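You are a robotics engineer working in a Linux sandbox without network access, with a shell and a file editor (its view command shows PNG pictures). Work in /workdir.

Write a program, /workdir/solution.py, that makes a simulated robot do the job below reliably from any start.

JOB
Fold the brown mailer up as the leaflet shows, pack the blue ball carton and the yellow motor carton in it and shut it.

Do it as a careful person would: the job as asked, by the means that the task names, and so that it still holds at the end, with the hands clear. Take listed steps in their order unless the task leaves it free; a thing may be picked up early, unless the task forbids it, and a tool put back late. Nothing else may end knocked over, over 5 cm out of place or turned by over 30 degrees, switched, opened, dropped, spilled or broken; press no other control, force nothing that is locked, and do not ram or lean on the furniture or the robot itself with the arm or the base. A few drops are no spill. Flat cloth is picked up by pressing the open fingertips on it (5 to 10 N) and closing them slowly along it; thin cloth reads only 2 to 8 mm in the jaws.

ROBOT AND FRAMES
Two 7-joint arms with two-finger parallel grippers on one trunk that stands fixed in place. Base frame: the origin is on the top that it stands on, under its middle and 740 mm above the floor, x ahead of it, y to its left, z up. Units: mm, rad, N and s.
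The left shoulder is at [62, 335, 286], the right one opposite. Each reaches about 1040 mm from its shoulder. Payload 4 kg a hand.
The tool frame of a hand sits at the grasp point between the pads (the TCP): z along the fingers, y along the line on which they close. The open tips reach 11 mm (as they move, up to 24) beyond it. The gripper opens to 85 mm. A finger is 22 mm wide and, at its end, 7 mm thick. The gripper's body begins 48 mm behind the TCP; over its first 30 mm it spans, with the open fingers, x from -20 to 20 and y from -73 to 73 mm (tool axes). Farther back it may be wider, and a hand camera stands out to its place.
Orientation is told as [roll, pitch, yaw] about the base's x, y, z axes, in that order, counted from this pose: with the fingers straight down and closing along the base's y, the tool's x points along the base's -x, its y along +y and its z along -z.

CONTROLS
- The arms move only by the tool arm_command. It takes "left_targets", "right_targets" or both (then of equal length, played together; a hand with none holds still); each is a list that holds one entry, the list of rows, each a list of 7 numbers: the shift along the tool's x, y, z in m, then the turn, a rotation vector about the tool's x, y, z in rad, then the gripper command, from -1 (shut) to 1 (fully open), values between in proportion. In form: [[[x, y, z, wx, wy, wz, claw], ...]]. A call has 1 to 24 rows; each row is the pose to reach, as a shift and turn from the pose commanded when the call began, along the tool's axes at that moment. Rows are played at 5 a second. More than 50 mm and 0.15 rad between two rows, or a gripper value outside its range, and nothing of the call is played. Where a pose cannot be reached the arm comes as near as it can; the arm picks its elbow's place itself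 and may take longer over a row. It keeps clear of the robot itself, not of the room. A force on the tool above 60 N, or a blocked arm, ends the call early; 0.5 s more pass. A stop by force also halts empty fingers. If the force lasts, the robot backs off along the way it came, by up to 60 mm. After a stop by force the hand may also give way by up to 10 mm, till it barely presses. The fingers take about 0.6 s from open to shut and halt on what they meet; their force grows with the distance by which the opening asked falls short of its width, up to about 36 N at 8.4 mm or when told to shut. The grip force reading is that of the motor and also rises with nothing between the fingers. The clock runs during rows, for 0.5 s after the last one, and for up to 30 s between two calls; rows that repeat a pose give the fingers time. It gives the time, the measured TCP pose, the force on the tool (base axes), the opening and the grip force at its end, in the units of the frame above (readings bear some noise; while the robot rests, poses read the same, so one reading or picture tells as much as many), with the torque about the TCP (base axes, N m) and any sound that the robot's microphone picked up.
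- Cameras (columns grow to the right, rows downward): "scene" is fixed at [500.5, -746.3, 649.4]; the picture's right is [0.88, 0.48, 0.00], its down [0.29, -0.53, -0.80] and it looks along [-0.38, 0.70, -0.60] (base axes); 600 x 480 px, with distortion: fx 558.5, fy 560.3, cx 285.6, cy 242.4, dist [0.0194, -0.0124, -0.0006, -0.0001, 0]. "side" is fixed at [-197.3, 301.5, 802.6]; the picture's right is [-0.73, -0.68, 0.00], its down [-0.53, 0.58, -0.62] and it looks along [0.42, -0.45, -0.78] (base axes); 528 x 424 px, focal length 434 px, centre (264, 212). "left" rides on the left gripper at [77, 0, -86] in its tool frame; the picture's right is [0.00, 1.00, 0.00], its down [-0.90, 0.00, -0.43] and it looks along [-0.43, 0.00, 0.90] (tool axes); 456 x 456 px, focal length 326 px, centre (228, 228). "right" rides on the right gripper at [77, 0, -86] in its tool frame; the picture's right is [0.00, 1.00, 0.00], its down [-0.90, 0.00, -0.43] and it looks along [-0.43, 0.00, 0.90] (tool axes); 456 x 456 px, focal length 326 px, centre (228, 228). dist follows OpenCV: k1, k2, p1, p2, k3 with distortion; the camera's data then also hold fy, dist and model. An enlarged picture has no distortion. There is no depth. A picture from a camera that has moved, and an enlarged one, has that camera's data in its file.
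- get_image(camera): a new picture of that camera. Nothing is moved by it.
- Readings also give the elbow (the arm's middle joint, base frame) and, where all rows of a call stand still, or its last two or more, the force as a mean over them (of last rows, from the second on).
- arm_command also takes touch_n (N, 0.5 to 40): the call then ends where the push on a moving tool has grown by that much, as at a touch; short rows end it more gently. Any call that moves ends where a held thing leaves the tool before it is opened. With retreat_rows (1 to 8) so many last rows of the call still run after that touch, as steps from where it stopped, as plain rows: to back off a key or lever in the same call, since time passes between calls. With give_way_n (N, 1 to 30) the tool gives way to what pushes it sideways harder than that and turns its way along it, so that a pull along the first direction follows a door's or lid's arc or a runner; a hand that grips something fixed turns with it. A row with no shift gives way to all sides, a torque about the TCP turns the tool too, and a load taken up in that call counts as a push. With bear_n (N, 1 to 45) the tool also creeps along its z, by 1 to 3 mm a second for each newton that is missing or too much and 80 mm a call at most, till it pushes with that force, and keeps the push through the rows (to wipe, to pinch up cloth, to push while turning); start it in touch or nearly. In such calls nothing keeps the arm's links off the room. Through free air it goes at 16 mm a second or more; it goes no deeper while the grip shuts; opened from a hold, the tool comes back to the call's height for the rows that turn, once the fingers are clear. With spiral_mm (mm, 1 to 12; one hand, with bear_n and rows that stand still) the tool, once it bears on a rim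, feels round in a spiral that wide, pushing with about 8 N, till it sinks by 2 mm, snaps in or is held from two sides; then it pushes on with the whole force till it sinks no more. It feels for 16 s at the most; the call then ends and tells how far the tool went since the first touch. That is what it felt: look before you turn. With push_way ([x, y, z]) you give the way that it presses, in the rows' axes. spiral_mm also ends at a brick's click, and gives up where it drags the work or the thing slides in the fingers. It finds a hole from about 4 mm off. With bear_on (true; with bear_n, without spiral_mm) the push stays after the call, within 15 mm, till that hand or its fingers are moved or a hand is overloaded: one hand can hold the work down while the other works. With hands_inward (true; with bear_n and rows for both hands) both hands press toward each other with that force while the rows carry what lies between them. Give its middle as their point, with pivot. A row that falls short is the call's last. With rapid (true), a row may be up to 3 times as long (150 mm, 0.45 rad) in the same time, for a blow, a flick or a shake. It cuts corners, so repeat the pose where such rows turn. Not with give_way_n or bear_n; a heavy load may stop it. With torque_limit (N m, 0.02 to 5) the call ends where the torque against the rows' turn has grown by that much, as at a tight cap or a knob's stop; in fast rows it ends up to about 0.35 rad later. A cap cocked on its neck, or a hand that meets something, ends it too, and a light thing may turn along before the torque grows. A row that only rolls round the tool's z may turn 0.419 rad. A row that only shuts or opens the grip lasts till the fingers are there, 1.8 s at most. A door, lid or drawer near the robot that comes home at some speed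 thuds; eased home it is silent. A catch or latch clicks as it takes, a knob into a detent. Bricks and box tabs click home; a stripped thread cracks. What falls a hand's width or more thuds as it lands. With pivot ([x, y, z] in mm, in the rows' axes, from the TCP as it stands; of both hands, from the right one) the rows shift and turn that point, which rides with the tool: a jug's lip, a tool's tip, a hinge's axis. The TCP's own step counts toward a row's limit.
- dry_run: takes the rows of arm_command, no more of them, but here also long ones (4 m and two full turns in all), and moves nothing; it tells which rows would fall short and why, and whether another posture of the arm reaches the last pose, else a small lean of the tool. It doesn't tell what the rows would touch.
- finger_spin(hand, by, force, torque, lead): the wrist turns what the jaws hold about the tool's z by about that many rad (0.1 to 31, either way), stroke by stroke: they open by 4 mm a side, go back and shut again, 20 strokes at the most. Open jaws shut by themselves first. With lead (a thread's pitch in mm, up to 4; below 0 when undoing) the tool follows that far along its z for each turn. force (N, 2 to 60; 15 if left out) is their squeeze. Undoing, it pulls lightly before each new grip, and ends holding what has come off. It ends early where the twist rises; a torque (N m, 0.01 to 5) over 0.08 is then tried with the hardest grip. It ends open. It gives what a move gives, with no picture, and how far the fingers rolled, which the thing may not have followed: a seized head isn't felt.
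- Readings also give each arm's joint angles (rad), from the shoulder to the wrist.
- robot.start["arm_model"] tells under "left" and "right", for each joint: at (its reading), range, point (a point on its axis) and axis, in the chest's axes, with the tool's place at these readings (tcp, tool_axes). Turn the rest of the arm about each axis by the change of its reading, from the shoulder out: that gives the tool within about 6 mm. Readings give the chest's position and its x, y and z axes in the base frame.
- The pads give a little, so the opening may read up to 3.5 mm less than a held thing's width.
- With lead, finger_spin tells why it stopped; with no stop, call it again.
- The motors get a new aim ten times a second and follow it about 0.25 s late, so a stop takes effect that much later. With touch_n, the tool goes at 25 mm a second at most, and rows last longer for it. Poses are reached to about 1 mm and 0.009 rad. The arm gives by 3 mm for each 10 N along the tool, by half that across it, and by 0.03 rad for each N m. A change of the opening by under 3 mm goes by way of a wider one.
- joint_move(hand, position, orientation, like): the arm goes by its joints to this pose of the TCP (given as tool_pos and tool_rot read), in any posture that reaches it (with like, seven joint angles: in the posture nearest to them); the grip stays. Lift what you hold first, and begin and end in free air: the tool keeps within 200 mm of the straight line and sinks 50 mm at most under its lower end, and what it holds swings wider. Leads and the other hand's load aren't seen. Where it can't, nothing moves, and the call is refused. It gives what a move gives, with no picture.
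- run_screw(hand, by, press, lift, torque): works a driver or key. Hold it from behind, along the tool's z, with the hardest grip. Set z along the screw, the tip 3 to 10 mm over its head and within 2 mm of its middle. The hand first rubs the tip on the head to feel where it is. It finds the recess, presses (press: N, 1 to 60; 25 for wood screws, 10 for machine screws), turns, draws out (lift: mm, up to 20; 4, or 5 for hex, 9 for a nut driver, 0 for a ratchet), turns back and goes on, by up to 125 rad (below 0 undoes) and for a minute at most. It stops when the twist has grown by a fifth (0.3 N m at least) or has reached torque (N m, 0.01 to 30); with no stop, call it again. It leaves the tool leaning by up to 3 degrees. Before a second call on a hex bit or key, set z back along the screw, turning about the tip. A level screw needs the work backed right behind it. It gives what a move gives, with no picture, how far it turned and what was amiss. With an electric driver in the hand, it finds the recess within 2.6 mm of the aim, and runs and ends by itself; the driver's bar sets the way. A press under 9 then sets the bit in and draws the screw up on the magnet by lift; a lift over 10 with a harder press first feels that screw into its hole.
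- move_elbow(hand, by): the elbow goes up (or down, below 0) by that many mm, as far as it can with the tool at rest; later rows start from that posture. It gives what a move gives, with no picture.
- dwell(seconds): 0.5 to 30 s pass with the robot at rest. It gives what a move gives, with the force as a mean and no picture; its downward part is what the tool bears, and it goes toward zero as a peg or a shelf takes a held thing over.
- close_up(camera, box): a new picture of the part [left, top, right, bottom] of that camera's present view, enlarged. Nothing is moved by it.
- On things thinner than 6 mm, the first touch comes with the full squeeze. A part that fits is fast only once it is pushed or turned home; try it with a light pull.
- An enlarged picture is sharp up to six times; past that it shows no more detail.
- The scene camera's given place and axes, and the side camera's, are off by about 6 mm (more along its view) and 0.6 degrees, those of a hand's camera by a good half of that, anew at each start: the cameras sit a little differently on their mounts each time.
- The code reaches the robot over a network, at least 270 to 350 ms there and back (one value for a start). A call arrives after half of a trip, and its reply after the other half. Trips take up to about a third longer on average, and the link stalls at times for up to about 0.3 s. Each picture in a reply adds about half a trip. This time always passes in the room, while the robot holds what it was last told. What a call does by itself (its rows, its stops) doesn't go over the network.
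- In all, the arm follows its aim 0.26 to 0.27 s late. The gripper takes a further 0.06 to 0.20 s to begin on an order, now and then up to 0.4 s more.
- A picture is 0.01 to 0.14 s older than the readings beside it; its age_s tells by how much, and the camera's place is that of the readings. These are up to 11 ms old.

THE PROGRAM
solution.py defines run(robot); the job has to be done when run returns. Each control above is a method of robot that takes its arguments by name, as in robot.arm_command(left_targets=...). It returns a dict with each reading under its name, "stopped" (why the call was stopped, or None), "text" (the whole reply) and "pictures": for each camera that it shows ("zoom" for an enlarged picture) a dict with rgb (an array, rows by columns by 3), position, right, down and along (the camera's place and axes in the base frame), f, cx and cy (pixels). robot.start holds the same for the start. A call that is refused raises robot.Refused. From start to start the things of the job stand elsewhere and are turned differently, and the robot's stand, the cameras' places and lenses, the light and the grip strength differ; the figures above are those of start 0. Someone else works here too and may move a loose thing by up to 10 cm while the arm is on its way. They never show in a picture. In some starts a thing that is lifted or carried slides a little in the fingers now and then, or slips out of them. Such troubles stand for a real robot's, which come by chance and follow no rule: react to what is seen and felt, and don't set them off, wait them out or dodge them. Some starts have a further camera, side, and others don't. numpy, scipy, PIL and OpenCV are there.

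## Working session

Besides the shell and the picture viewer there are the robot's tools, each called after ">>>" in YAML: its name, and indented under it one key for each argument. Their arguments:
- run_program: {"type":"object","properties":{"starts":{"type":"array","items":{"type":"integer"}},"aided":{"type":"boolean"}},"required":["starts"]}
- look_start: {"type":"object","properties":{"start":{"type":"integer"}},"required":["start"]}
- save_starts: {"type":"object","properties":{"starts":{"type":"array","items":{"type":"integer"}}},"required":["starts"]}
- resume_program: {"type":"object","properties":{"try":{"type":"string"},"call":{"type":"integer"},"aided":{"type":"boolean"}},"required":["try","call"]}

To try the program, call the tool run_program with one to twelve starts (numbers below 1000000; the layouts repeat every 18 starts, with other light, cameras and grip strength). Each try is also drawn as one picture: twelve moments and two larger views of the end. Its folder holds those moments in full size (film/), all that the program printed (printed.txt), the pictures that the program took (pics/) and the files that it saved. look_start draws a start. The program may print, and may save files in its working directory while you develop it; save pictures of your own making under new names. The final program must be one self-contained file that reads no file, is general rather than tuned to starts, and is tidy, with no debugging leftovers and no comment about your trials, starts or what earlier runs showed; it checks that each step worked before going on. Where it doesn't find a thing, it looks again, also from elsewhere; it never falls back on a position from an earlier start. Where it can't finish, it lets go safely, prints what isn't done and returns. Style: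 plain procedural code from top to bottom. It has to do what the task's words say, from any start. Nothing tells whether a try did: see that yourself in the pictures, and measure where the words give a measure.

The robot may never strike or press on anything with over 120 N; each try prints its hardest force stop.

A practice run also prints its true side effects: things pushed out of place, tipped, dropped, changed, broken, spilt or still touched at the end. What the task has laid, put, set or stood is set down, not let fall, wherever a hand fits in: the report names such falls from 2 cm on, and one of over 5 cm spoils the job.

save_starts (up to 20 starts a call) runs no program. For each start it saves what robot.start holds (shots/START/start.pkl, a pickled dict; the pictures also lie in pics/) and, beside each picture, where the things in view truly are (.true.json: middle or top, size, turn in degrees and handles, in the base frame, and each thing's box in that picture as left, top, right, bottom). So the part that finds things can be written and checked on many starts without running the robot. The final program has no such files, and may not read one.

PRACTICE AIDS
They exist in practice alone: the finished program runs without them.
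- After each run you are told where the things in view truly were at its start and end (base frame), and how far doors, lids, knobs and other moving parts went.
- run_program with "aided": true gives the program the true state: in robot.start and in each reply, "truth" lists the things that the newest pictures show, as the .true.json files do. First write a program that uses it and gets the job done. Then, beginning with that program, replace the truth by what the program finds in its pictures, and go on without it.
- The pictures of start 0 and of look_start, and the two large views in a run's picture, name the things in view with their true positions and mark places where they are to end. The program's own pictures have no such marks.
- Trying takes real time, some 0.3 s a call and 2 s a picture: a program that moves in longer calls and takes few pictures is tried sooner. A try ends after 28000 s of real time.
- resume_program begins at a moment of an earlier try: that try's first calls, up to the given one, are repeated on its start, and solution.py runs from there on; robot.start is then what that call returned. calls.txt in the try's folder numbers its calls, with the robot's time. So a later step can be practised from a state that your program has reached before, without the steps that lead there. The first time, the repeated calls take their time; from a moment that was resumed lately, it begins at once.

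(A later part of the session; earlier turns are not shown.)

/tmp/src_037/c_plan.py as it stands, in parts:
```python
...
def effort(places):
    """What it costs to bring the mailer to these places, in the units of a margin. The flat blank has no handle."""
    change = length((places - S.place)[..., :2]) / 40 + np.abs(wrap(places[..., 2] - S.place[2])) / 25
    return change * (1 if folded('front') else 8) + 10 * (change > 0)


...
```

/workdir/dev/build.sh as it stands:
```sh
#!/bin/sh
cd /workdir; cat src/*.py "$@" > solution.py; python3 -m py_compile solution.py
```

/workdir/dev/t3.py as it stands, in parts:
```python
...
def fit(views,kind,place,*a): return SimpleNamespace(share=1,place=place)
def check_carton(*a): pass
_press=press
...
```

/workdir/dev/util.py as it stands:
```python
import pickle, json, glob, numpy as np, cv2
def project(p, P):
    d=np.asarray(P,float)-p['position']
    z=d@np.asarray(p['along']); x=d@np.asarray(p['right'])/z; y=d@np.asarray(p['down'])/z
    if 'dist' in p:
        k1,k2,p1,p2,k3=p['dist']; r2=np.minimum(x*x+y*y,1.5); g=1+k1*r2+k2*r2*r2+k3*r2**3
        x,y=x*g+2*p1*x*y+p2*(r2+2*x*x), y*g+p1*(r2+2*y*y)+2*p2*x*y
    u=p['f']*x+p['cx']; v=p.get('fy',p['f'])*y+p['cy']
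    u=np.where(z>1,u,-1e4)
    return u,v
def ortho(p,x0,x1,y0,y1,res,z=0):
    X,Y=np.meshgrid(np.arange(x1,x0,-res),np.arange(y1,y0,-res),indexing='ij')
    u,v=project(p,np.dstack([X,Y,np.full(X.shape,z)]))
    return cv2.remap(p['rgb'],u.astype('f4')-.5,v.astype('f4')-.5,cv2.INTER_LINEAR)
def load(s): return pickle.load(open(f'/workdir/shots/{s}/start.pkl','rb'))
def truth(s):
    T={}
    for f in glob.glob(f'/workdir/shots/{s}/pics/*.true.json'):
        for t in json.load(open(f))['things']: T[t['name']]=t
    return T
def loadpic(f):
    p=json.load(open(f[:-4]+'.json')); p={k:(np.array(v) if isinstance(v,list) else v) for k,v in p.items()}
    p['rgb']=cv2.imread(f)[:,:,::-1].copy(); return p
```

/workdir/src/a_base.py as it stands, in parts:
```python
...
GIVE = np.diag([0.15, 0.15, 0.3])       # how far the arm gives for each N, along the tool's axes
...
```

```bash
cd /workdir && sed -i 's/^def check_carton(\*a): pass/def check_carton(*a): pass\ndef bear_down(hand,pose,force): touch_card(hand,pose)\nimport os\nJOB=JOB[:int(os.environ.get("NJ",99))]/' dev/t3.py && (NJ=3 timeout 500 python3 dev/t3.py 0 1 2 3 4 5 6 7 8 > /tmp/t3a.txt 2>&1 & NJ=3 timeout 500 python3 dev/t3.py 9 10 11 12 13 14 15 16 17 > /tmp/t3b.txt 2>&1; wait); cat /tmp/t3a.txt /tmp/t3b.txt | grep -v '^The mailer' | cut -c1-200
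```

```text
0 survey [45]raise_f [35 @315,-371,138]raise_b The mailer is folded, packed and shut.
    221 13
1 survey [45]raise_f [36 @302,-73,-159]raise_b The mailer is folded, packed and shut.
    246 12
2 survey [45]raise_f [40 @335,141,-5]raise_b The mailer is folded, packed and shut.
    242 10
3 survey [45]raise_f [35 @322,-177,-179]raise_b The mailer is folded, packed and shut.
    246 10
4 survey [45]raise_f [45 @249,-61,-153]raise_b The mailer is folded, packed and shut.
    226 12
5 survey [45]raise_f [39 @316,150,-6]raise_b The mailer is folded, packed and shut.
    243 11
6 survey [36 @237,-169,37]raise_f [34 @265,-106,-158]raise_b The mailer is folded, packed and shut.
    248 19
7 survey [45]raise_f [38 @291,-69,-159]raise_b The mailer is folded, packed and shut.
    228 11
8 survey [45]raise_f [36 @316,-347,145]raise_b The mailer is folded, packed and shut.
    225 12
9 survey [19]raise_f [29 @266,71,-24]raise_b The mailer is folded, packed and shut.
    245 12
10 survey [45]raise_f [45 @271,104,-47]raise_b The mailer is folded, packed and shut.
    239 12
11 survey [29 @-61,-185,-93]raise_f [9 @303,391,51]raise_b The mailer is folded, packed and shut.
    345 52
12 survey [41]raise_f [39 @309,-413,129]raise_b The mailer is folded, packed and shut.
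    224 18
13 survey [35 @227,-169,42]raise_f [37 @284,-76,-168]raise_b The mailer is folded, packed and shut.
    254 22
14 survey [41]raise_f [35 @334,-263,156]raise_b The mailer is folded, packed and shut.
    222 12
15 survey [28 @-51,-184,-92]raise_f [35 @313,122,-11]raise_b The mailer is folded, packed and shut.
    327 42
16 survey [42]raise_f [38 @359,-152,-178]raise_b The mailer is folded, packed and shut.
    239 10
17 survey [45]raise_f [35 @263,-171,-32]raise_b The mailer is folded, packed and shut.
    223 12
```

```bash
cd /workdir && echo 'JOB = JOB[:3]' > dev/three.py && sh dev/build.sh dev/aid.py dev/three.py
```

```text
(no output)
```

>>> run_program:
  starts: [1033,1036,1037,1019,1020,1023,96,99,90,103]
  aided: true

```text
start 1033: the program ran to its end; ended at 303 s after 133 calls; force stops 0; side effects: none; picture: runs/061_start1033/film.png
truly, at the start (base frame, mm): brown mailer middle [265.0, 201.0, 2.0], turned 96.0 degrees; blue ball carton middle [171.0, 616.0, 13.0], turned 146.0 degrees; brown mailer inside top [261.0, 200.0, 3.0], turned 96.0 degrees; yellow motor carton middle [133.0, 549.0, 14.0], turned 155.0 degrees; brown mailer left front ear middle [360.0, 97.0, 2.0], turned to -0.0 degrees (shut 90.0, open 0.0); brown mailer left inner wall middle [286.0, 11.0, 2.0], turned to -0.0 degrees (shut 90.0, open 0.0); brown mailer left wall top middle [282.0, 44.0, 2.0], turned to -0.0 degrees (shut 90.0, open 0.0); brown mailer left outer wall middle [279.0, 78.0, 2.0], turned to 0.0 degrees (shut 90.0, open 0.0); order tray middle [152.0, 583.0, 5.0], turned 150.0 degrees; brown mailer left back ear middle [195.0, 79.0, 2.0], turned to 0.0 degrees (shut 90.0, open 0.0); brown mailer front wall middle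 [349.0, 210.0, 2.0], turned to -0.0 degrees (shut 90.0, open 0.0); brown mailer back wall middle [181.0, 192.0, 2.0], turned to -0.0 degrees (shut 90.0, open 0.0); brown mailer left lid wing middle [110.0, 79.0, 2.0], turned to 0.0 degrees (shut 90.0, open 0.0); brown mailer right front ear middle [336.0, 323.0, 2.0], turned to -0.0 degrees (shut 90.0, open 0.0); brown mailer lid middle [99.0, 183.0, 2.0], turned to -0.0 degrees (shut 90.0, open 0.0)
truly, at the end (base frame, mm): brown mailer middle [293.0, 46.0, 2.0], turned -23.0 degrees; blue ball carton middle [171.0, 616.0, 13.0], turned 146.0 degrees; brown mailer inside top [295.0, 50.0, 3.0], turned -23.0 degrees; yellow motor carton middle [133.0, 549.0, 14.0], turned 155.0 degrees; brown mailer tuck flap middle [309.0, 83.0, 194.0], turned to 1.0 degrees (shut 90.0, open 0.0); brown mailer right lid wing middle [407.0, 47.0, 115.0], turned to 0.1 degrees (shut 90.0, open 0.0); brown mailer right front ear middle [371.0, -60.0, 28.0], turned to -1.4 degrees (shut 90.0, open 0.0); brown mailer lid middle [311.0, 88.0, 115.0], turned to -0.1 degrees (shut 90.0, open 0.0); brown mailer front wall middle [267.0, -15.0, 29.0], turned to 65.4 degrees (shut 90.0, open 0.0); brown mailer right outer wall middle [407.0, -3.0, 1.0], turned to -0.1 degrees (shut 90.0, open 0.0); brown mailer right wall top middle [438.0, -16.0, 1.0], turned to -0.0 degrees (shut 90.0, open 0.0); brown mailer left lid wing middle [215.0, 130.0, 115.0], turned to 0.1 degrees (shut 90.0, open 0.0); brown mailer right inner wall middle [469.0, -29.0, 1.0], turned to -0.0 degrees (shut 90.0, open 0.0); brown mailer right back ear middle [420.0, 62.0, 31.0], turned to -31.2 degrees (shut 90.0, open 0.0); brown mailer left front ear middle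 [162.0, 30.0, 28.0], turned to -0.9 degrees (shut 90.0, open 0.0); brown mailer back wall middle [314.0, 94.0, 32.0], turned to 94.2 degrees (shut 90.0, open 0.0)
truly, parts that move: brown mailer left front ear turns from 90 (shut) to 0 (open) degrees: -0 at the start, -14.8 to -0 on the way, -0.9 at the end; brown mailer left inner wall turns from 90 (shut) to 0 (open) degrees: -0 at the start, -0 to 1 on the way, 0.9 at the end; brown mailer left wall top turns from 90 (shut) to 0 (open) degrees: -0 at the start, -0 to 9.2 on the way, 0.9 at the end; brown mailer left outer wall turns from 90 (shut) to 0 (open) degrees: 0 at the start, -0.1 to 2.6 on the way, -0 at the end; brown mailer left back ear turns from 90 (shut) to 0 (open) degrees: 0 at the start, -65.5 to 1.4 on the way, -31.2 at the end; brown mailer front wall turns from 90 (shut) to 0 (open) degrees: -0 at the start, -0 to 142 on the way, 65.4 at the end; brown mailer back wall turns from 90 (shut) to 0 (open) degrees: -0 at the start, -0.4 to 158.8 on the way, 94.2 at the end; brown mailer left lid wing turns from 90 (shut) to 0 (open) degrees: 0 at the start, 0 to 0.9 on the way, 0.1 at the end
#35 t70 survey; #62 t144 raise_front; #131 t293 raise_back; The mailer is folded, packed and shut.

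start 1036: the program ran to its end; ended at 540 s after 235 calls; force stops 0; side effects: none; picture: runs/061_start1036/film.png
truly, at the start (base frame, mm): brown mailer middle [275.0, 163.0, 2.0], turned 73.0 degrees; blue ball carton middle [192.0, 583.0, 13.0], turned 113.0 degrees; brown mailer inside top [271.0, 164.0, 3.0], turned 73.0 degrees; yellow motor carton middle [125.0, 547.0, 14.0], turned 123.0 degrees; brown mailer left front ear middle [320.0, 30.0, 2.0], turned to -0.0 degrees (shut 90.0, open 0.0); brown mailer front wall middle [355.0, 138.0, 2.0], turned to -0.0 degrees (shut 90.0, open 0.0); brown mailer left outer wall middle [238.0, 45.0, 2.0], turned to 0.0 degrees (shut 90.0, open 0.0); brown mailer left wall top middle [228.0, 12.0, 2.0], turned to -0.0 degrees (shut 90.0, open 0.0); brown mailer left inner wall middle [218.0, -19.0, 2.0], turned to -0.0 degrees (shut 90.0, open 0.0); brown mailer right front ear middle [388.0, 247.0, 2.0], turned to -0.0 degrees (shut 90.0, open 0.0); brown mailer left back ear middle [162.0, 79.0, 2.0], turned to 0.0 degrees (shut 90.0, open 0.0); brown mailer back wall middle [194.0, 188.0, 2.0], turned to -0.0 degrees (shut 90.0, open 0.0); brown mailer right outer wall middle [312.0, 281.0, 2.0], turned to 0.0 degrees (shut 90.0, open 0.0); brown mailer right wall top middle [322.0, 314.0, 2.0], turned to -0.0 degrees (shut 90.0, open 0.0); order tray middle [158.0, 565.0, 5.0], turned 118.0 degrees; brown mailer right back ear middle [229.0, 296.0, 2.0], turned to 0.0 degrees (shut 90.0, open 0.0)
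truly, at the end (base frame, mm): brown mailer middle [379.0, 172.0, 2.0], turned 10.0 degrees; blue ball carton middle [192.0, 583.0, 13.0], turned 113.0 degrees; brown mailer inside top [378.0, 176.0, 3.0], turned 10.0 degrees; yellow motor carton middle [125.0, 547.0, 14.0], turned 123.0 degrees; brown mailer tuck flap middle [370.0, 218.0, 194.0], turned to 1.3 degrees (shut 90.0, open 0.0); brown mailer lid middle [370.0, 221.0, 115.0], turned to -0.2 degrees (shut 90.0, open 0.0); brown mailer right lid wing middle [473.0, 239.0, 115.0], turned to 0.1 degrees (shut 90.0, open 0.0); brown mailer left lid wing middle [267.0, 203.0, 115.0], turned to 0.2 degrees (shut 90.0, open 0.0); brown mailer back wall middle [369.0, 224.0, 32.0], turned to 92.1 degrees (shut 90.0, open 0.0); brown mailer right back ear middle [477.0, 254.0, 31.0], turned to -26.7 degrees (shut 90.0, open 0.0); brown mailer left back ear middle [258.0, 215.0, 31.0], turned to -26.7 degrees (shut 90.0, open 0.0); brown mailer front wall middle [390.0, 108.0, 30.0], turned to 69.7 degrees (shut 90.0, open 0.0); brown mailer left front ear middle [278.0, 88.0, 29.0], turned to -0.8 degrees (shut 90.0, open 0.0); brown mailer right front ear middle [502.0, 128.0, 29.0], turned to -0.7 degrees (shut 90.0, open 0.0); order tray middle [158.0, 565.0, 5.0], turned 118.0 degrees; brown mailer right outer wall middle [501.0, 193.0, 1.0], turned to -1.8 degrees (shut 90.0, open 0.0)
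truly, parts that move: brown mailer left front ear turns from 90 (shut) to 0 (open) degrees: -0 at the start, -13.4 to -0 on the way, -0.8 at the end; brown mailer front wall turns from 90 (shut) to 0 (open) degrees: -0 at the start, -0 to 141.3 on the way, 69.7 at the end; brown mailer left outer wall turns from 90 (shut) to 0 (open) degrees: 0 at the start, -0.2 to 2.6 on the way, -0 at the end; brown mailer left wall top turns from 90 (shut) to 0 (open) degrees: -0 at the start, -0.1 to 9.7 on the way, 1 at the end; brown mailer left inner wall turns from 90 (shut) to 0 (open) degrees: -0 at the start, -0.1 to 5.5 on the way, 1 at the end; brown mailer right front ear turns from 90 (shut) to 0 (open) degrees: -0 at the start, -13.4 to -0 on the way, -0.7 at the end; brown mailer left back ear turns from 90 (shut) to 0 (open) degrees: 0 at the start, -56.5 to 1.4 on the way, -26.7 at the end; brown mailer back wall turns from 90 (shut) to 0 (open) degrees: -0 at the start, -0.4 to 156.2 on the way, 92.1 at the end
#36 t74 survey; Trying again, since a fold has sprung back.
#101 t249 raise_front; Trying again, since the holding hand does not press on the card.
Trying again, since the holding hand does not press on the card.
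Trying again, since the holding hand does not press on the card.
#233 t529 raise_back; The mailer is folded, packed and shut.

start 1037: the program ran to its end; ended at 750 s after 287 calls; force stops 0; side effects: none; picture: runs/061_start1037/film.png
truly, at the start (base frame, mm): brown mailer middle [38.0, -157.0, 2.0], turned -93.0 degrees; blue ball carton middle [132.0, -586.0, 13.0], turned -108.0 degrees; brown mailer inside top [42.0, -157.0, 3.0], turned -93.0 degrees; yellow motor carton middle [206.0, -604.0, 14.0], turned -99.0 degrees; mailer leaflet middle [422.0, -35.0, 133.0], turned -74.0 degrees; brown mailer tuck flap middle [285.0, -170.0, 2.0], turned to -0.0 degrees (shut 90.0, open 0.0); order tray middle [169.0, -595.0, 5.0], turned -103.0 degrees; brown mailer left lid wing middle [211.0, -62.0, 2.0], turned to 0.0 degrees (shut 90.0, open 0.0); brown mailer lid middle [206.0, -166.0, 2.0], turned to -0.0 degrees (shut 90.0, open 0.0); brown mailer right lid wing middle [200.0, -270.0, 2.0], turned to 0.0 degrees (shut 90.0, open 0.0); brown mailer left back ear middle [127.0, -48.0, 2.0], turned to 0.0 degrees (shut 90.0, open 0.0); brown mailer back wall middle [123.0, -162.0, 2.0], turned to -0.0 degrees (shut 90.0, open 0.0)
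truly, at the end (base frame, mm): brown mailer middle [290.0, 393.0, 2.0], turned 57.0 degrees; blue ball carton middle [132.0, -586.0, 13.0], turned -108.0 degrees; brown mailer inside top [286.0, 395.0, 3.0], turned 57.0 degrees; yellow motor carton middle [206.0, -604.0, 14.0], turned -99.0 degrees; mailer leaflet middle [422.0, -35.0, 133.0], turned -74.0 degrees; brown mailer tuck flap middle [84.0, 529.0, 2.0], turned to 1.0 degrees (shut 90.0, open 0.0); brown mailer right lid wing middle [207.0, 572.0, 2.0], turned to 0.3 degrees (shut 90.0, open 0.0); brown mailer lid middle [150.0, 485.0, 2.0], turned to 0.0 degrees (shut 90.0, open 0.0); brown mailer left lid wing middle [92.0, 398.0, 2.0], turned to 1.4 degrees (shut 90.0, open 0.0); brown mailer right back ear middle [283.0, 533.0, 2.0], turned to 0.4 degrees (shut 90.0, open 0.0); brown mailer back wall middle [219.0, 439.0, 2.0], turned to 0.0 degrees (shut 90.0, open 0.0); brown mailer left back ear middle [158.0, 343.0, 2.0], turned to 1.3 degrees (shut 90.0, open 0.0); brown mailer right outer wall middle [358.0, 496.0, 2.0], turned to 0.4 degrees (shut 90.0, open 0.0); brown mailer right wall top middle [377.0, 524.0, 2.0], turned to 0.5 degrees (shut 90.0, open 0.0); brown mailer right inner wall middle [395.0, 552.0, 3.0], turned to 0.3 degrees (shut 90.0, open 0.0); brown mailer right front ear middle [401.0, 455.0, 30.0], turned to -0.6 degrees (shut 90.0, open 0.0)
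truly, parts that move: brown mailer tuck flap turns from 90 (shut) to 0 (open) degrees: -0 at the start, -0 to 2.2 on the way, 1 at the end; brown mailer left lid wing turns from 90 (shut) to 0 (open) degrees: 0 at the start, 0 to 1.4 on the way, 1.4 at the end; brown mailer lid turns from 90 (shut) to 0 (open) degrees: -0 at the start, -0.2 to 6 on the way, 0 at the end; brown mailer right lid wing turns from 90 (shut) to 0 (open) degrees: 0 at the start, 0 to 0.3 on the way, 0.3 at the end; brown mailer left back ear turns from 90 (shut) to 0 (open) degrees: 0 at the start, 0 to 1.4 on the way, 1.3 at the end; brown mailer back wall turns from 90 (shut) to 0 (open) degrees: -0 at the start, -0.9 to 7.4 on the way, 0 at the end; brown mailer left outer wall turns from 90 (shut) to 0 (open) degrees: 0 at the start, -0.1 to 2.6 on the way, 0.4 at the end; brown mailer right back ear turns from 90 (shut) to 0 (open) degrees: 0 at the start, 0 to 0.5 on the way, 0.4 at the end
#35 t73 survey; #95 t239 raise_front; Trying again, since the holding hand does not press on the card.
Trying again, since the holding hand does not press on the card.
Trying again, since the holding hand does not press on the card.
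Trying again, since the holding hand does not press on the card.
Stopped, since the holding hand does not press on the card. Not done: raising the back wall.

start 1019: the program ran to its end; ended at 1112 s after 396 calls; force stops 0; side effects: none; picture: runs/061_start1019/film.png
truly, at the start (base frame, mm): brown mailer middle [38.0, -157.0, 2.0], turned -93.0 degrees; blue ball carton middle [132.0, -586.0, 13.0], turned -108.0 degrees; brown mailer inside top [42.0, -157.0, 3.0], turned -93.0 degrees; yellow motor carton middle [206.0, -604.0, 14.0], turned -99.0 degrees; mailer leaflet middle [422.0, -35.0, 133.0], turned -74.0 degrees; order tray middle [169.0, -595.0, 5.0], turned -103.0 degrees; brown mailer right inner wall middle [28.0, -348.0, 2.0], turned to -0.0 degrees (shut 90.0, open 0.0); brown mailer tuck flap middle [285.0, -170.0, 2.0], turned to -0.0 degrees (shut 90.0, open 0.0); brown mailer right wall top middle [30.0, -315.0, 2.0], turned to -0.0 degrees (shut 90.0, open 0.0); brown mailer left lid wing middle [211.0, -62.0, 2.0], turned to 0.0 degrees (shut 90.0, open 0.0)
truly, at the end (base frame, mm): brown mailer middle [320.0, 408.0, 2.0], turned 65.0 degrees; blue ball carton middle [132.0, -586.0, 13.0], turned -108.0 degrees; brown mailer inside top [317.0, 410.0, 3.0], turned 65.0 degrees; yellow motor carton middle [206.0, -604.0, 14.0], turned -99.0 degrees; brown mailer tuck flap middle [256.0, 438.0, 146.0], turned to -22.2 degrees (shut 90.0, open 0.0); mailer leaflet middle [422.0, -35.0, 133.0], turned -74.0 degrees; brown mailer right lid wing middle [273.0, 543.0, 74.0], turned to -25.7 degrees (shut 90.0, open 0.0); brown mailer lid middle [238.0, 447.0, 70.0], turned to 93.1 degrees (shut 90.0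, open 0.0); brown mailer right back ear middle [295.0, 546.0, 12.0], turned to 1.0 degrees (shut 90.0, open 0.0); brown mailer left lid wing middle [186.0, 359.0, 75.0], turned to -27.0 degrees (shut 90.0, open 0.0); brown mailer back wall middle [245.0, 444.0, 12.0], turned to 19.6 degrees (shut 90.0, open 0.0); brown mailer right outer wall middle [373.0, 520.0, 2.0], turned to 0.2 degrees (shut 90.0, open 0.0); brown mailer right wall top middle [388.0, 551.0, 2.0], turned to 0.1 degrees (shut 90.0, open 0.0); brown mailer right inner wall middle [402.0, 581.0, 2.0], turned to 0.0 degrees (shut 90.0, open 0.0); brown mailer right front ear middle [431.0, 481.0, 27.0], turned to -0.7 degrees (shut 90.0, open 0.0); brown mailer left back ear middle [198.0, 340.0, 12.0], turned to 1.0 degrees (shut 90.0, open 0.0)
truly, parts that move: brown mailer right inner wall turns from 90 (shut) to 0 (open) degrees: -0 at the start, -0.1 to 0.1 on the way, 0 at the end; brown mailer tuck flap turns from 90 (shut) to 0 (open) degrees: -0 at the start, -43 to 4 on the way, -22.2 at the end; brown mailer right wall top turns from 90 (shut) to 0 (open) degrees: -0 at the start, -0.1 to 0.2 on the way, 0.1 at the end; brown mailer left lid wing turns from 90 (shut) to 0 (open) degrees: 0 at the start, -47.3 to 0.7 on the way, -27 at the end; brown mailer back wall turns from 90 (shut) to 0 (open) degrees: -0 at the start, -0.7 to 65.4 on the way, 19.6 at the end; brown mailer lid turns from 90 (shut) to 0 (open) degrees: -0 at the start, -0.2 to 150.9 on the way, 93.1 at the end; brown mailer right back ear turns from 90 (shut) to 0 (open) degrees: 0 at the start, 0 to 1.1 on the way, 1 at the end; brown mailer right lid wing turns from 90 (shut) to 0 (open) degrees: 0 at the start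, -45.2 to 0.4 on the way, -25.7 at the end
#36 t75 survey; #95 t236 raise_front; Trying again, since a fold has sprung back.
MISS; Trying again, since a fold has sprung back.
MISS; Trying again, since a fold has sprung back.
MISS; Trying again, since the holding hand does not press on the card.
MISS; MISS; Stopped, since a fold has sprung back. Not done: raising the back wall.

start 1020: the program ran to its end; ended at 332 s after 142 calls; force stops 0; side effects: none; picture: runs/061_start1020/film.png
truly, at the start (base frame, mm): brown mailer middle [223.0, -202.0, 2.0], turned 99.0 degrees; blue ball carton middle [226.0, 159.0, 13.0], turned -128.0 degrees; brown mailer inside top [219.0, -202.0, 3.0], turned 99.0 degrees; yellow motor carton middle [290.0, 117.0, 14.0], turned -119.0 degrees; brown mailer left front ear middle [322.0, -302.0, 2.0], turned to -0.0 degrees (shut 90.0, open 0.0); order tray middle [258.0, 138.0, 5.0], turned -124.0 degrees; brown mailer right front ear middle [288.0, -77.0, 2.0], turned to -0.0 degrees (shut 90.0, open 0.0); brown mailer left inner wall middle [251.0, -391.0, 2.0], turned to -0.0 degrees (shut 90.0, open 0.0); brown mailer left wall top middle [246.0, -358.0, 2.0], turned to -0.0 degrees (shut 90.0, open 0.0); brown mailer front wall middle [306.0, -189.0, 2.0], turned to -0.0 degrees (shut 90.0, open 0.0); brown mailer left outer wall middle [241.0, -324.0, 2.0], turned to 0.0 degrees (shut 90.0, open 0.0); brown mailer right inner wall middle [195.0, -13.0, 2.0], turned to -0.0 degrees (shut 90.0, open 0.0); brown mailer right wall top middle [200.0, -46.0, 2.0], turned to -0.0 degrees (shut 90.0, open 0.0); brown mailer right outer wall middle [205.0, -79.0, 2.0], turned to 0.0 degrees (shut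 90.0, open 0.0); brown mailer left back ear middle [158.0, -326.0, 2.0], turned to 0.0 degrees (shut 90.0, open 0.0)
truly, at the end (base frame, mm): brown mailer middle [338.0, -200.0, 2.0], turned 173.0 degrees; blue ball carton middle [226.0, 159.0, 13.0], turned -128.0 degrees; brown mailer inside top [337.0, -204.0, 3.0], turned 173.0 degrees; yellow motor carton middle [290.0, 117.0, 14.0], turned -119.0 degrees; brown mailer tuck flap middle [333.0, -240.0, 193.0], turned to -10.9 degrees (shut 90.0, open 0.0); brown mailer lid middle [332.0, -243.0, 114.0], turned to -0.3 degrees (shut 90.0, open 0.0); brown mailer left lid wing middle [436.0, -256.0, 115.0], turned to 0.1 degrees (shut 90.0, open 0.0); brown mailer right lid wing middle [229.0, -229.0, 115.0], turned to 0.1 degrees (shut 90.0, open 0.0); brown mailer left back ear middle [438.0, -278.0, 32.0], turned to -36.3 degrees (shut 90.0, open 0.0); order tray middle [258.0, 138.0, 5.0], turned -124.0 degrees; brown mailer back wall middle [331.0, -250.0, 32.0], turned to 95.6 degrees (shut 90.0, open 0.0); brown mailer right back ear middle [221.0, -250.0, 32.0], turned to -36.3 degrees (shut 90.0, open 0.0); brown mailer left outer wall middle [461.0, -216.0, 1.0], turned to -0.9 degrees (shut 90.0, open 0.0); brown mailer left wall top middle [495.0, -220.0, 0.0], turned to -0.1 degrees (shut 90.0, open 0.0); brown mailer front wall middle [347.0, -134.0, 29.0], turned to 65.4 degrees (shut 90.0, open 0.0); brown mailer left front ear middle [459.0, -148.0, 28.0], turned to -0.9 degrees (shut 90.0, open 0.0)
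truly, parts that move: brown mailer left front ear turns from 90 (shut) to 0 (open) degrees: -0 at the start, -14.9 to -0 on the way, -0.9 at the end; brown mailer right front ear turns from 90 (shut) to 0 (open) degrees: -0 at the start, -14.9 to -0 on the way, -1 at the end; brown mailer left inner wall turns from 90 (shut) to 0 (open) degrees: -0 at the start, -0 to -0 on the way, -0 at the end; brown mailer left wall top turns from 90 (shut) to 0 (open) degrees: -0 at the start, -0.1 to -0 on the way, -0.1 at the end; brown mailer front wall turns from 90 (shut) to 0 (open) degrees: -0 at the start, -0 to 142 on the way, 65.4 at the end; brown mailer left outer wall turns from 90 (shut) to 0 (open) degrees: 0 at the start, -0.9 to 0.4 on the way, -0.9 at the end; brown mailer right inner wall turns from 90 (shut) to 0 (open) degrees: -0 at the start, -0 to 2.6 on the way, 1 at the end; brown mailer right wall top turns from 90 (shut) to 0 (open) degrees: -0 at the start, -0 to 9.8 on the way, 1.3 at the end
#37 t67 survey; #65 t154 raise_front; #140 t319 raise_back; The mailer is folded, packed and shut.

start 1023: the program ran to its end; ended at 570 s after 214 calls; force stops 0; side effects: none; picture: runs/061_start1023/film.png
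truly, at the start (base frame, mm): brown mailer middle [48.0, -158.0, 2.0], turned -92.0 degrees; blue ball carton middle [262.0, -527.0, 13.0], turned 5.0 degrees; brown mailer inside top [52.0, -158.0, 3.0], turned -92.0 degrees; yellow motor carton middle [249.0, -452.0, 14.0], turned 14.0 degrees; mailer leaflet middle [454.0, -242.0, 133.0], turned -92.0 degrees; brown mailer tuck flap middle [294.0, -167.0, 2.0], turned to -0.0 degrees (shut 90.0, open 0.0); order tray middle [256.0, -490.0, 5.0], turned 10.0 degrees; brown mailer left lid wing middle [219.0, -60.0, 2.0], turned to 0.0 degrees (shut 90.0, open 0.0); brown mailer lid middle [215.0, -164.0, 2.0], turned to -0.0 degrees (shut 90.0, open 0.0); brown mailer right lid wing middle [212.0, -268.0, 2.0], turned to 0.0 degrees (shut 90.0, open 0.0); brown mailer left back ear middle [135.0, -47.0, 2.0], turned to 0.0 degrees (shut 90.0, open 0.0); brown mailer back wall middle [132.0, -161.0, 2.0], turned to -0.0 degrees (shut 90.0, open 0.0)
truly, at the end (base frame, mm): brown mailer middle [298.0, 126.0, 2.0], turned -7.0 degrees; blue ball carton middle [262.0, -527.0, 13.0], turned 5.0 degrees; brown mailer inside top [299.0, 130.0, 3.0], turned -7.0 degrees; yellow motor carton middle [249.0, -452.0, 14.0], turned 14.0 degrees; mailer leaflet middle [454.0, -242.0, 133.0], turned -92.0 degrees; brown mailer tuck flap middle [304.0, 172.0, 194.0], turned to 1.3 degrees (shut 90.0, open 0.0); brown mailer right lid wing middle [408.0, 162.0, 115.0], turned to 0.1 degrees (shut 90.0, open 0.0); brown mailer lid middle [304.0, 175.0, 115.0], turned to -0.2 degrees (shut 90.0, open 0.0); brown mailer right front ear middle [403.0, 48.0, 29.0], turned to -1.3 degrees (shut 90.0, open 0.0); brown mailer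 front wall middle [290.0, 62.0, 30.0], turned to 70.3 degrees (shut 90.0, open 0.0); brown mailer right back ear middle [416.0, 175.0, 31.0], turned to -26.1 degrees (shut 90.0, open 0.0); brown mailer left front ear middle [177.0, 77.0, 29.0], turned to -1.0 degrees (shut 90.0, open 0.0); brown mailer left lid wing middle [201.0, 189.0, 115.0], turned to 0.2 degrees (shut 90.0, open 0.0); brown mailer back wall middle [305.0, 178.0, 32.0], turned to 92.1 degrees (shut 90.0, open 0.0)
truly, parts that move: brown mailer tuck flap turns from 90 (shut) to 0 (open) degrees: -0 at the start, -0 to 2.5 on the way, 1.3 at the end; brown mailer left lid wing turns from 90 (shut) to 0 (open) degrees: 0 at the start, 0 to 1 on the way, 0.2 at the end; brown mailer lid turns from 90 (shut) to 0 (open) degrees: -0 at the start, -2.9 to 9.4 on the way, -0.2 at the end; brown mailer right lid wing turns from 90 (shut) to 0 (open) degrees: 0 at the start, 0 to 0.1 on the way, 0.1 at the end; brown mailer left back ear turns from 90 (shut) to 0 (open) degrees: 0 at the start, -55.9 to 1.4 on the way, -26.1 at the end; brown mailer back wall turns from 90 (shut) to 0 (open) degrees: -0 at the start, -0.4 to 156 on the way, 92.1 at the end; brown mailer left outer wall turns from 90 (shut) to 0 (open) degrees: 0 at the start, -0.1 to 2.7 on the way, -0 at the end; brown mailer left inner wall turns from 90 (shut) to 0 (open) degrees: -0 at the start, -0 to 4.5 on the way, 1 at the end
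#36 t78 survey; #97 t267 raise_front; Trying again, since the holding hand does not press on the card.
#212 t560 raise_back; The mailer is folded, packed and shut.

start 96: the program ran to its end; ended at 327 s after 136 calls; force stops 0; side effects: none; picture: runs/061_start96/film.png
truly, at the start (base frame, mm): brown mailer middle [189.0, -193.0, 2.0], turned 37.0 degrees; blue ball carton middle [457.0, 121.0, 13.0], turned -57.0 degrees; brown mailer inside top [187.0, -190.0, 3.0], turned 37.0 degrees; yellow motor carton middle [517.0, 168.0, 14.0], turned -48.0 degrees; order tray middle [487.0, 144.0, 5.0], turned -52.0 degrees; brown mailer right inner wall middle [343.0, -79.0, 2.0], turned to -0.0 degrees (shut 90.0, open 0.0); brown mailer right wall top middle [316.0, -99.0, 2.0], turned to -0.0 degrees (shut 90.0, open 0.0); brown mailer right front ear middle [330.0, -192.0, 2.0], turned to -0.0 degrees (shut 90.0, open 0.0); brown mailer right outer wall middle [289.0, -119.0, 2.0], turned to 0.0 degrees (shut 90.0, open 0.0); brown mailer right back ear middle [231.0, -58.0, 2.0], turned to 0.0 degrees (shut 90.0, open 0.0); brown mailer front wall middle [240.0, -261.0, 2.0], turned to -0.0 degrees (shut 90.0, open 0.0); brown mailer right lid wing middle [173.0, 4.0, 2.0], turned to 0.0 degrees (shut 90.0, open 0.0); brown mailer left front ear middle [148.0, -328.0, 2.0], turned to -0.0 degrees (shut 90.0, open 0.0); brown mailer back wall middle [139.0, -125.0, 2.0], turned to -0.0 degrees (shut 90.0, open 0.0)
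truly, at the end (base frame, mm): brown mailer middle [228.0, -112.0, 2.0], turned -156.0 degrees; blue ball carton middle [457.0, 121.0, 13.0], turned -57.0 degrees; brown mailer inside top [230.0, -116.0, 3.0], turned -156.0 degrees; yellow motor carton middle [517.0, 168.0, 14.0], turned -48.0 degrees; brown mailer tuck flap middle [248.0, -155.0, 194.0], turned to 1.1 degrees (shut 90.0, open 0.0); brown mailer lid middle [249.0, -158.0, 115.0], turned to -0.2 degrees (shut 90.0, open 0.0); brown mailer left lid wing middle [344.0, -115.0, 115.0], turned to 0.2 degrees (shut 90.0, open 0.0); brown mailer right lid wing middle [154.0, -201.0, 115.0], turned to 0.3 degrees (shut 90.0, open 0.0); order tray middle [487.0, 144.0, 5.0], turned -52.0 degrees; brown mailer left front ear middle [306.0, -7.0, 29.0], turned to -1.1 degrees (shut 90.0, open 0.0); brown mailer back wall middle [250.0, -161.0, 32.0], turned to 92.0 degrees (shut 90.0, open 0.0); brown mailer left back ear middle [356.0, -124.0, 31.0], turned to -25.8 degrees (shut 90.0, open 0.0); brown mailer left inner wall middle [403.0, -34.0, 3.0], turned to 1.1 degrees (shut 90.0, open 0.0); brown mailer left wall top middle [372.0, -48.0, 2.0], turned to 0.6 degrees (shut 90.0, open 0.0); brown mailer right back ear middle [153.0, -216.0, 31.0], turned to -25.8 degrees (shut 90.0, open 0.0); brown mailer left outer wall middle [341.0, -61.0, 2.0], turned to -0.0 degrees (shut 90.0, open 0.0)
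truly, parts that move: brown mailer right inner wall turns from 90 (shut) to 0 (open) degrees: -0 at the start, -0 to -0 on the way, -0 at the end; brown mailer right wall top turns from 90 (shut) to 0 (open) degrees: -0 at the start, -0.1 to 0.3 on the way, 0.3 at the end; brown mailer right front ear turns from 90 (shut) to 0 (open) degrees: -0 at the start, -13 to -0 on the way, -1 at the end; brown mailer right outer wall turns from 90 (shut) to 0 (open) degrees: 0 at the start, -0.2 to 0.8 on the way, 0 at the end; brown mailer right back ear turns from 90 (shut) to 0 (open) degrees: 0 at the start, -55.6 to 0.3 on the way, -25.8 at the end; brown mailer front wall turns from 90 (shut) to 0 (open) degrees: -0 at the start, -0 to 141.1 on the way, 70.6 at the end; brown mailer right lid wing turns from 90 (shut) to 0 (open) degrees: 0 at the start, 0 to 0.3 on the way, 0.3 at the end; brown mailer left front ear turns from 90 (shut) to 0 (open) degrees: -0 at the start, -13 to -0 on the way, -1.1 at the end
#36 t70 survey; #76 t175 raise_front; #134 t313 raise_back; The mailer is folded, packed and shut.

start 99: the program ran to its end; ended at 313 s after 137 calls; force stops 0; side effects: none; picture: runs/061_start99/film.png
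truly, at the start (base frame, mm): brown mailer middle [149.0, 158.0, 2.0], turned 51.0 degrees; blue ball carton middle [97.0, 605.0, 13.0], turned -146.0 degrees; brown mailer inside top [145.0, 160.0, 3.0], turned 51.0 degrees; yellow motor carton middle [144.0, 546.0, 14.0], turned -137.0 degrees; order tray middle [121.0, 576.0, 5.0], turned -142.0 degrees; brown mailer right front ear middle [285.0, 194.0, 2.0], turned to -0.0 degrees (shut 90.0, open 0.0); brown mailer front wall middle [214.0, 105.0, 2.0], turned to -0.0 degrees (shut 90.0, open 0.0); brown mailer left front ear middle [142.0, 17.0, 2.0], turned to -0.0 degrees (shut 90.0, open 0.0); brown mailer right outer wall middle [226.0, 254.0, 2.0], turned to 0.0 degrees (shut 90.0, open 0.0); brown mailer right wall top middle [248.0, 281.0, 2.0], turned to -0.0 degrees (shut 90.0, open 0.0); brown mailer right lid wing middle [83.0, 344.0, 2.0], turned to 0.0 degrees (shut 90.0, open 0.0); brown mailer right inner wall middle [268.0, 307.0, 2.0], turned to -0.0 degrees (shut 90.0, open 0.0); brown mailer left outer wall middle [71.0, 61.0, 2.0], turned to 0.0 degrees (shut 90.0, open 0.0)
truly, at the end (base frame, mm): brown mailer middle [262.0, 68.0, 2.0], turned -25.0 degrees; blue ball carton middle [97.0, 605.0, 13.0], turned -146.0 degrees; brown mailer inside top [264.0, 72.0, 3.0], turned -25.0 degrees; yellow motor carton middle [144.0, 546.0, 14.0], turned -137.0 degrees; brown mailer tuck flap middle [286.0, 120.0, 194.0], turned to -9.0 degrees (shut 90.0, open 0.0); brown mailer right front ear middle [340.0, -35.0, 30.0], turned to -0.9 degrees (shut 90.0, open 0.0); brown mailer right lid wing middle [379.0, 73.0, 115.0], turned to 0.0 degrees (shut 90.0, open 0.0); brown mailer front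 wall middle [237.0, 13.0, 31.0], turned to 76.1 degrees (shut 90.0, open 0.0); brown mailer lid middle [284.0, 117.0, 115.0], turned to -0.3 degrees (shut 90.0, open 0.0); brown mailer right wall top middle [406.0, 3.0, 0.0], turned to -0.1 degrees (shut 90.0, open 0.0); brown mailer right outer wall middle [375.0, 17.0, 1.0], turned to -1.0 degrees (shut 90.0, open 0.0); brown mailer right inner wall middle [436.0, -11.0, 0.0], turned to -0.0 degrees (shut 90.0, open 0.0); brown mailer right back ear middle [390.0, 79.0, 31.0], turned to -21.6 degrees (shut 90.0, open 0.0); brown mailer left lid wing middle [189.0, 160.0, 115.0], turned to 0.7 degrees (shut 90.0, open 0.0); brown mailer back wall middle [285.0, 117.0, 32.0], turned to 90.5 degrees (shut 90.0, open 0.0); brown mailer left front ear middle [133.0, 60.0, 30.0], turned to -0.9 degrees (shut 90.0, open 0.0)
truly, parts that move: brown mailer right front ear turns from 90 (shut) to 0 (open) degrees: -0 at the start, -12.5 to 0.4 on the way, -0.9 at the end; brown mailer front wall turns from 90 (shut) to 0 (open) degrees: -0 at the start, -0 to 140.9 on the way, 76.1 at the end; brown mailer left front ear turns from 90 (shut) to 0 (open) degrees: -0 at the start, -12.5 to -0 on the way, -0.9 at the end; brown mailer right outer wall turns from 90 (shut) to 0 (open) degrees: 0 at the start, -1 to 0.7 on the way, -1 at the end; brown mailer right wall top turns from 90 (shut) to 0 (open) degrees: -0 at the start, -0.1 to -0 on the way, -0.1 at the end; brown mailer right lid wing turns from 90 (shut) to 0 (open) degrees: 0 at the start, 0 to 0 on the way, 0 at the end; brown mailer right inner wall turns from 90 (shut) to 0 (open) degrees: -0 at the start, -0.1 to -0 on the way, -0 at the end; brown mailer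 left outer wall turns from 90 (shut) to 0 (open) degrees: 0 at the start, -0.2 to 2.6 on the way, -0 at the end
#36 t71 survey; #64 t148 raise_front; #135 t303 raise_back; The mailer is folded, packed and shut.

start 90: the program ran to its end; ended at 499 s after 217 calls; force stops 0; side effects: none; picture: runs/061_start90/film.png
truly, at the start (base frame, mm): brown mailer middle [229.0, -193.0, 2.0], turned 63.0 degrees; blue ball carton middle [104.0, 119.0, 13.0], turned 3.0 degrees; brown mailer inside top [225.0, -191.0, 3.0], turned 63.0 degrees; yellow motor carton middle [94.0, 195.0, 14.0], turned 12.0 degrees; brown mailer right inner wall middle [316.0, -23.0, 2.0], turned to -0.0 degrees (shut 90.0, open 0.0); brown mailer right wall top middle [301.0, -53.0, 2.0], turned to -0.0 degrees (shut 90.0, open 0.0); brown mailer right front ear middle [355.0, -130.0, 2.0], turned to -0.0 degrees (shut 90.0, open 0.0); brown mailer right outer wall middle [286.0, -83.0, 2.0], turned to 0.0 degrees (shut 90.0, open 0.0); brown mailer left front ear middle [251.0, -332.0, 2.0], turned to -0.0 degrees (shut 90.0, open 0.0); brown mailer front wall middle [304.0, -232.0, 2.0], turned to -0.0 degrees (shut 90.0, open 0.0); brown mailer right back ear middle [207.0, -54.0, 2.0], turned to 0.0 degrees (shut 90.0, open 0.0)
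truly, at the end (base frame, mm): brown mailer middle [312.0, -404.0, 2.0], turned 129.0 degrees; blue ball carton middle [104.0, 119.0, 13.0], turned 3.0 degrees; brown mailer inside top [309.0, -406.0, 3.0], turned 129.0 degrees; yellow motor carton middle [94.0, 195.0, 14.0], turned 12.0 degrees; brown mailer tuck flap middle [120.0, -558.0, 3.0], turned to 1.1 degrees (shut 90.0, open 0.0); brown mailer left lid wing middle [246.0, -590.0, 2.0], turned to 1.0 degrees (shut 90.0, open 0.0); brown mailer lid middle [181.0, -509.0, 2.0], turned to -0.0 degrees (shut 90.0, open 0.0); brown mailer left back ear middle [318.0, -545.0, 2.0], turned to 0.3 degrees (shut 90.0, open 0.0); brown mailer right lid wing middle [116.0, -427.0, 2.0], turned to -0.5 degrees (shut 90.0, open 0.0); brown mailer back wall middle [246.0, -457.0, 2.0], turned to 0.2 degrees (shut 90.0, open 0.0); brown mailer right back ear middle [176.0, -367.0, 2.0], turned to 1.2 degrees (shut 90.0, open 0.0); brown mailer left outer wall middle [390.0, -501.0, 2.0], turned to -0.0 degrees (shut 90.0, open 0.0); brown mailer left wall top middle [411.0, -527.0, 2.0], turned to -0.0 degrees (shut 90.0, open 0.0); brown mailer left inner wall middle [432.0, -553.0, 1.0], turned to -0.0 degrees (shut 90.0, open 0.0); brown mailer left front ear middle [429.0, -456.0, 30.0], turned to -0.8 degrees (shut 90.0, open 0.0); brown mailer front wall middle [358.0, -367.0, 31.0], turned to 81.6 degrees (shut 90.0, open 0.0)
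truly, parts that move: brown mailer right inner wall turns from 90 (shut) to 0 (open) degrees: -0 at the start, -0 to 2.4 on the way, 1.2 at the end; brown mailer right wall top turns from 90 (shut) to 0 (open) degrees: -0 at the start, -0 to 7.7 on the way, 1.1 at the end; brown mailer right front ear turns from 90 (shut) to 0 (open) degrees: -0 at the start, -12.5 to -0 on the way, -1.4 at the end; brown mailer right outer wall turns from 90 (shut) to 0 (open) degrees: 0 at the start, 0 to 2.6 on the way, 0.4 at the end; brown mailer left front ear turns from 90 (shut) to 0 (open) degrees: -0 at the start, -12.5 to -0 on the way, -0.8 at the end; brown mailer front wall turns from 90 (shut) to 0 (open) degrees: -0 at the start, -0 to 140.9 on the way, 81.6 at the end; brown mailer right back ear turns from 90 (shut) to 0 (open) degrees: 0 at the start, 0 to 1.4 on the way, 1.2 at the end; brown mailer back wall turns from 90 (shut) to 0 (open) degrees: -0 at the start, -0.9 to 7.7 on the way, 0.2 at the end
#35 t78 survey; #63 t158 raise_front; Trying again, since the holding hand does not press on the card.
Trying again, since the holding hand does not press on the card.
Trying again, since the holding hand does not press on the card.
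Trying again, since the holding hand does not press on the card.
Stopped, since the holding hand does not press on the card. Not done: raising the back wall.

start 103: the program ran to its end; ended at 327 s after 137 calls; force stops 0; side effects: none; picture: runs/061_start103/film.png
truly, at the start (base frame, mm): brown mailer middle [167.0, -169.0, 2.0], turned 42.0 degrees; blue ball carton middle [429.0, 180.0, 13.0], turned 121.0 degrees; brown mailer inside top [164.0, -166.0, 3.0], turned 42.0 degrees; yellow motor carton middle [367.0, 135.0, 14.0], turned 130.0 degrees; order tray middle [398.0, 158.0, 5.0], turned 126.0 degrees; brown mailer right front ear middle [307.0, -154.0, 2.0], turned to -0.0 degrees (shut 90.0, open 0.0); brown mailer right inner wall middle [308.0, -40.0, 2.0], turned to -0.0 degrees (shut 90.0, open 0.0); brown mailer right wall top middle [283.0, -63.0, 2.0], turned to -0.0 degrees (shut 90.0, open 0.0); brown mailer front wall middle [223.0, -231.0, 2.0], turned to -0.0 degrees (shut 90.0, open 0.0); brown mailer right outer wall middle [258.0, -86.0, 2.0], turned to 0.0 degrees (shut 90.0, open 0.0); brown mailer right back ear middle [195.0, -31.0, 2.0], turned to 0.0 degrees (shut 90.0, open 0.0); brown mailer right lid wing middle [131.0, 25.0, 2.0], turned to 0.0 degrees (shut 90.0, open 0.0); brown mailer left front ear middle [138.0, -307.0, 2.0], turned to -0.0 degrees (shut 90.0, open 0.0)
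truly, at the end (base frame, mm): brown mailer middle [299.0, -74.0, 2.0], turned -166.0 degrees; blue ball carton middle [429.0, 180.0, 13.0], turned 121.0 degrees; brown mailer inside top [300.0, -78.0, 3.0], turned -166.0 degrees; yellow motor carton middle [367.0, 135.0, 14.0], turned 130.0 degrees; brown mailer tuck flap middle [308.0, -112.0, 194.0], turned to 1.1 degrees (shut 90.0, open 0.0); brown mailer left lid wing middle [411.0, -93.0, 115.0], turned to 0.1 degrees (shut 90.0, open 0.0); brown mailer lid middle [310.0, -118.0, 115.0], turned to -0.2 degrees (shut 90.0, open 0.0); brown mailer right lid wing middle [209.0, -143.0, 115.0], turned to 0.1 degrees (shut 90.0, open 0.0); brown mailer left front ear middle [393.0, 18.0, 28.0], turned to -0.9 degrees (shut 90.0, open 0.0); order tray middle [398.0, 158.0, 5.0], turned 126.0 degrees; brown mailer front wall middle [283.0, -10.0, 29.0], turned to 64.7 degrees (shut 90.0, open 0.0); brown mailer left inner wall middle [485.0, -28.0, 3.0], turned to 1.0 degrees (shut 90.0, open 0.0); brown mailer back wall middle [311.0, -124.0, 32.0], turned to 94.6 degrees (shut 90.0, open 0.0); brown mailer left wall top middle [452.0, -36.0, 2.0], turned to 1.0 degrees (shut 90.0, open 0.0); brown mailer left outer wall middle [419.0, -45.0, 2.0], turned to -0.0 degrees (shut 90.0, open 0.0); brown mailer right back ear middle [208.0, -164.0, 32.0], turned to -32.8 degrees (shut 90.0, open 0.0)
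truly, parts that move: brown mailer right front ear turns from 90 (shut) to 0 (open) degrees: -0 at the start, -11.6 to 0.2 on the way, -1.4 at the end; brown mailer right inner wall turns from 90 (shut) to 0 (open) degrees: -0 at the start, -0 to 0.4 on the way, 0.4 at the end; brown mailer right wall top turns from 90 (shut) to 0 (open) degrees: -0 at the start, -0.1 to 0.6 on the way, 0.6 at the end; brown mailer front wall turns from 90 (shut) to 0 (open) degrees: -0 at the start, -0 to 140.5 on the way, 64.7 at the end; brown mailer right outer wall turns from 90 (shut) to 0 (open) degrees: 0 at the start, 0 to 0.5 on the way, 0 at the end; brown mailer right back ear turns from 90 (shut) to 0 (open) degrees: 0 at the start, -68.5 to 0.4 on the way, -32.8 at the end; brown mailer right lid wing turns from 90 (shut) to 0 (open) degrees: 0 at the start, 0 to 0.2 on the way, 0.1 at the end; brown mailer left front ear turns from 90 (shut) to 0 (open) degrees: -0 at the start, -11.6 to 0.1 on the way, -0.9 at the end
#35 t68 survey; #73 t172 raise_front; #135 t317 raise_back; The mailer is folded, packed and shut.
```

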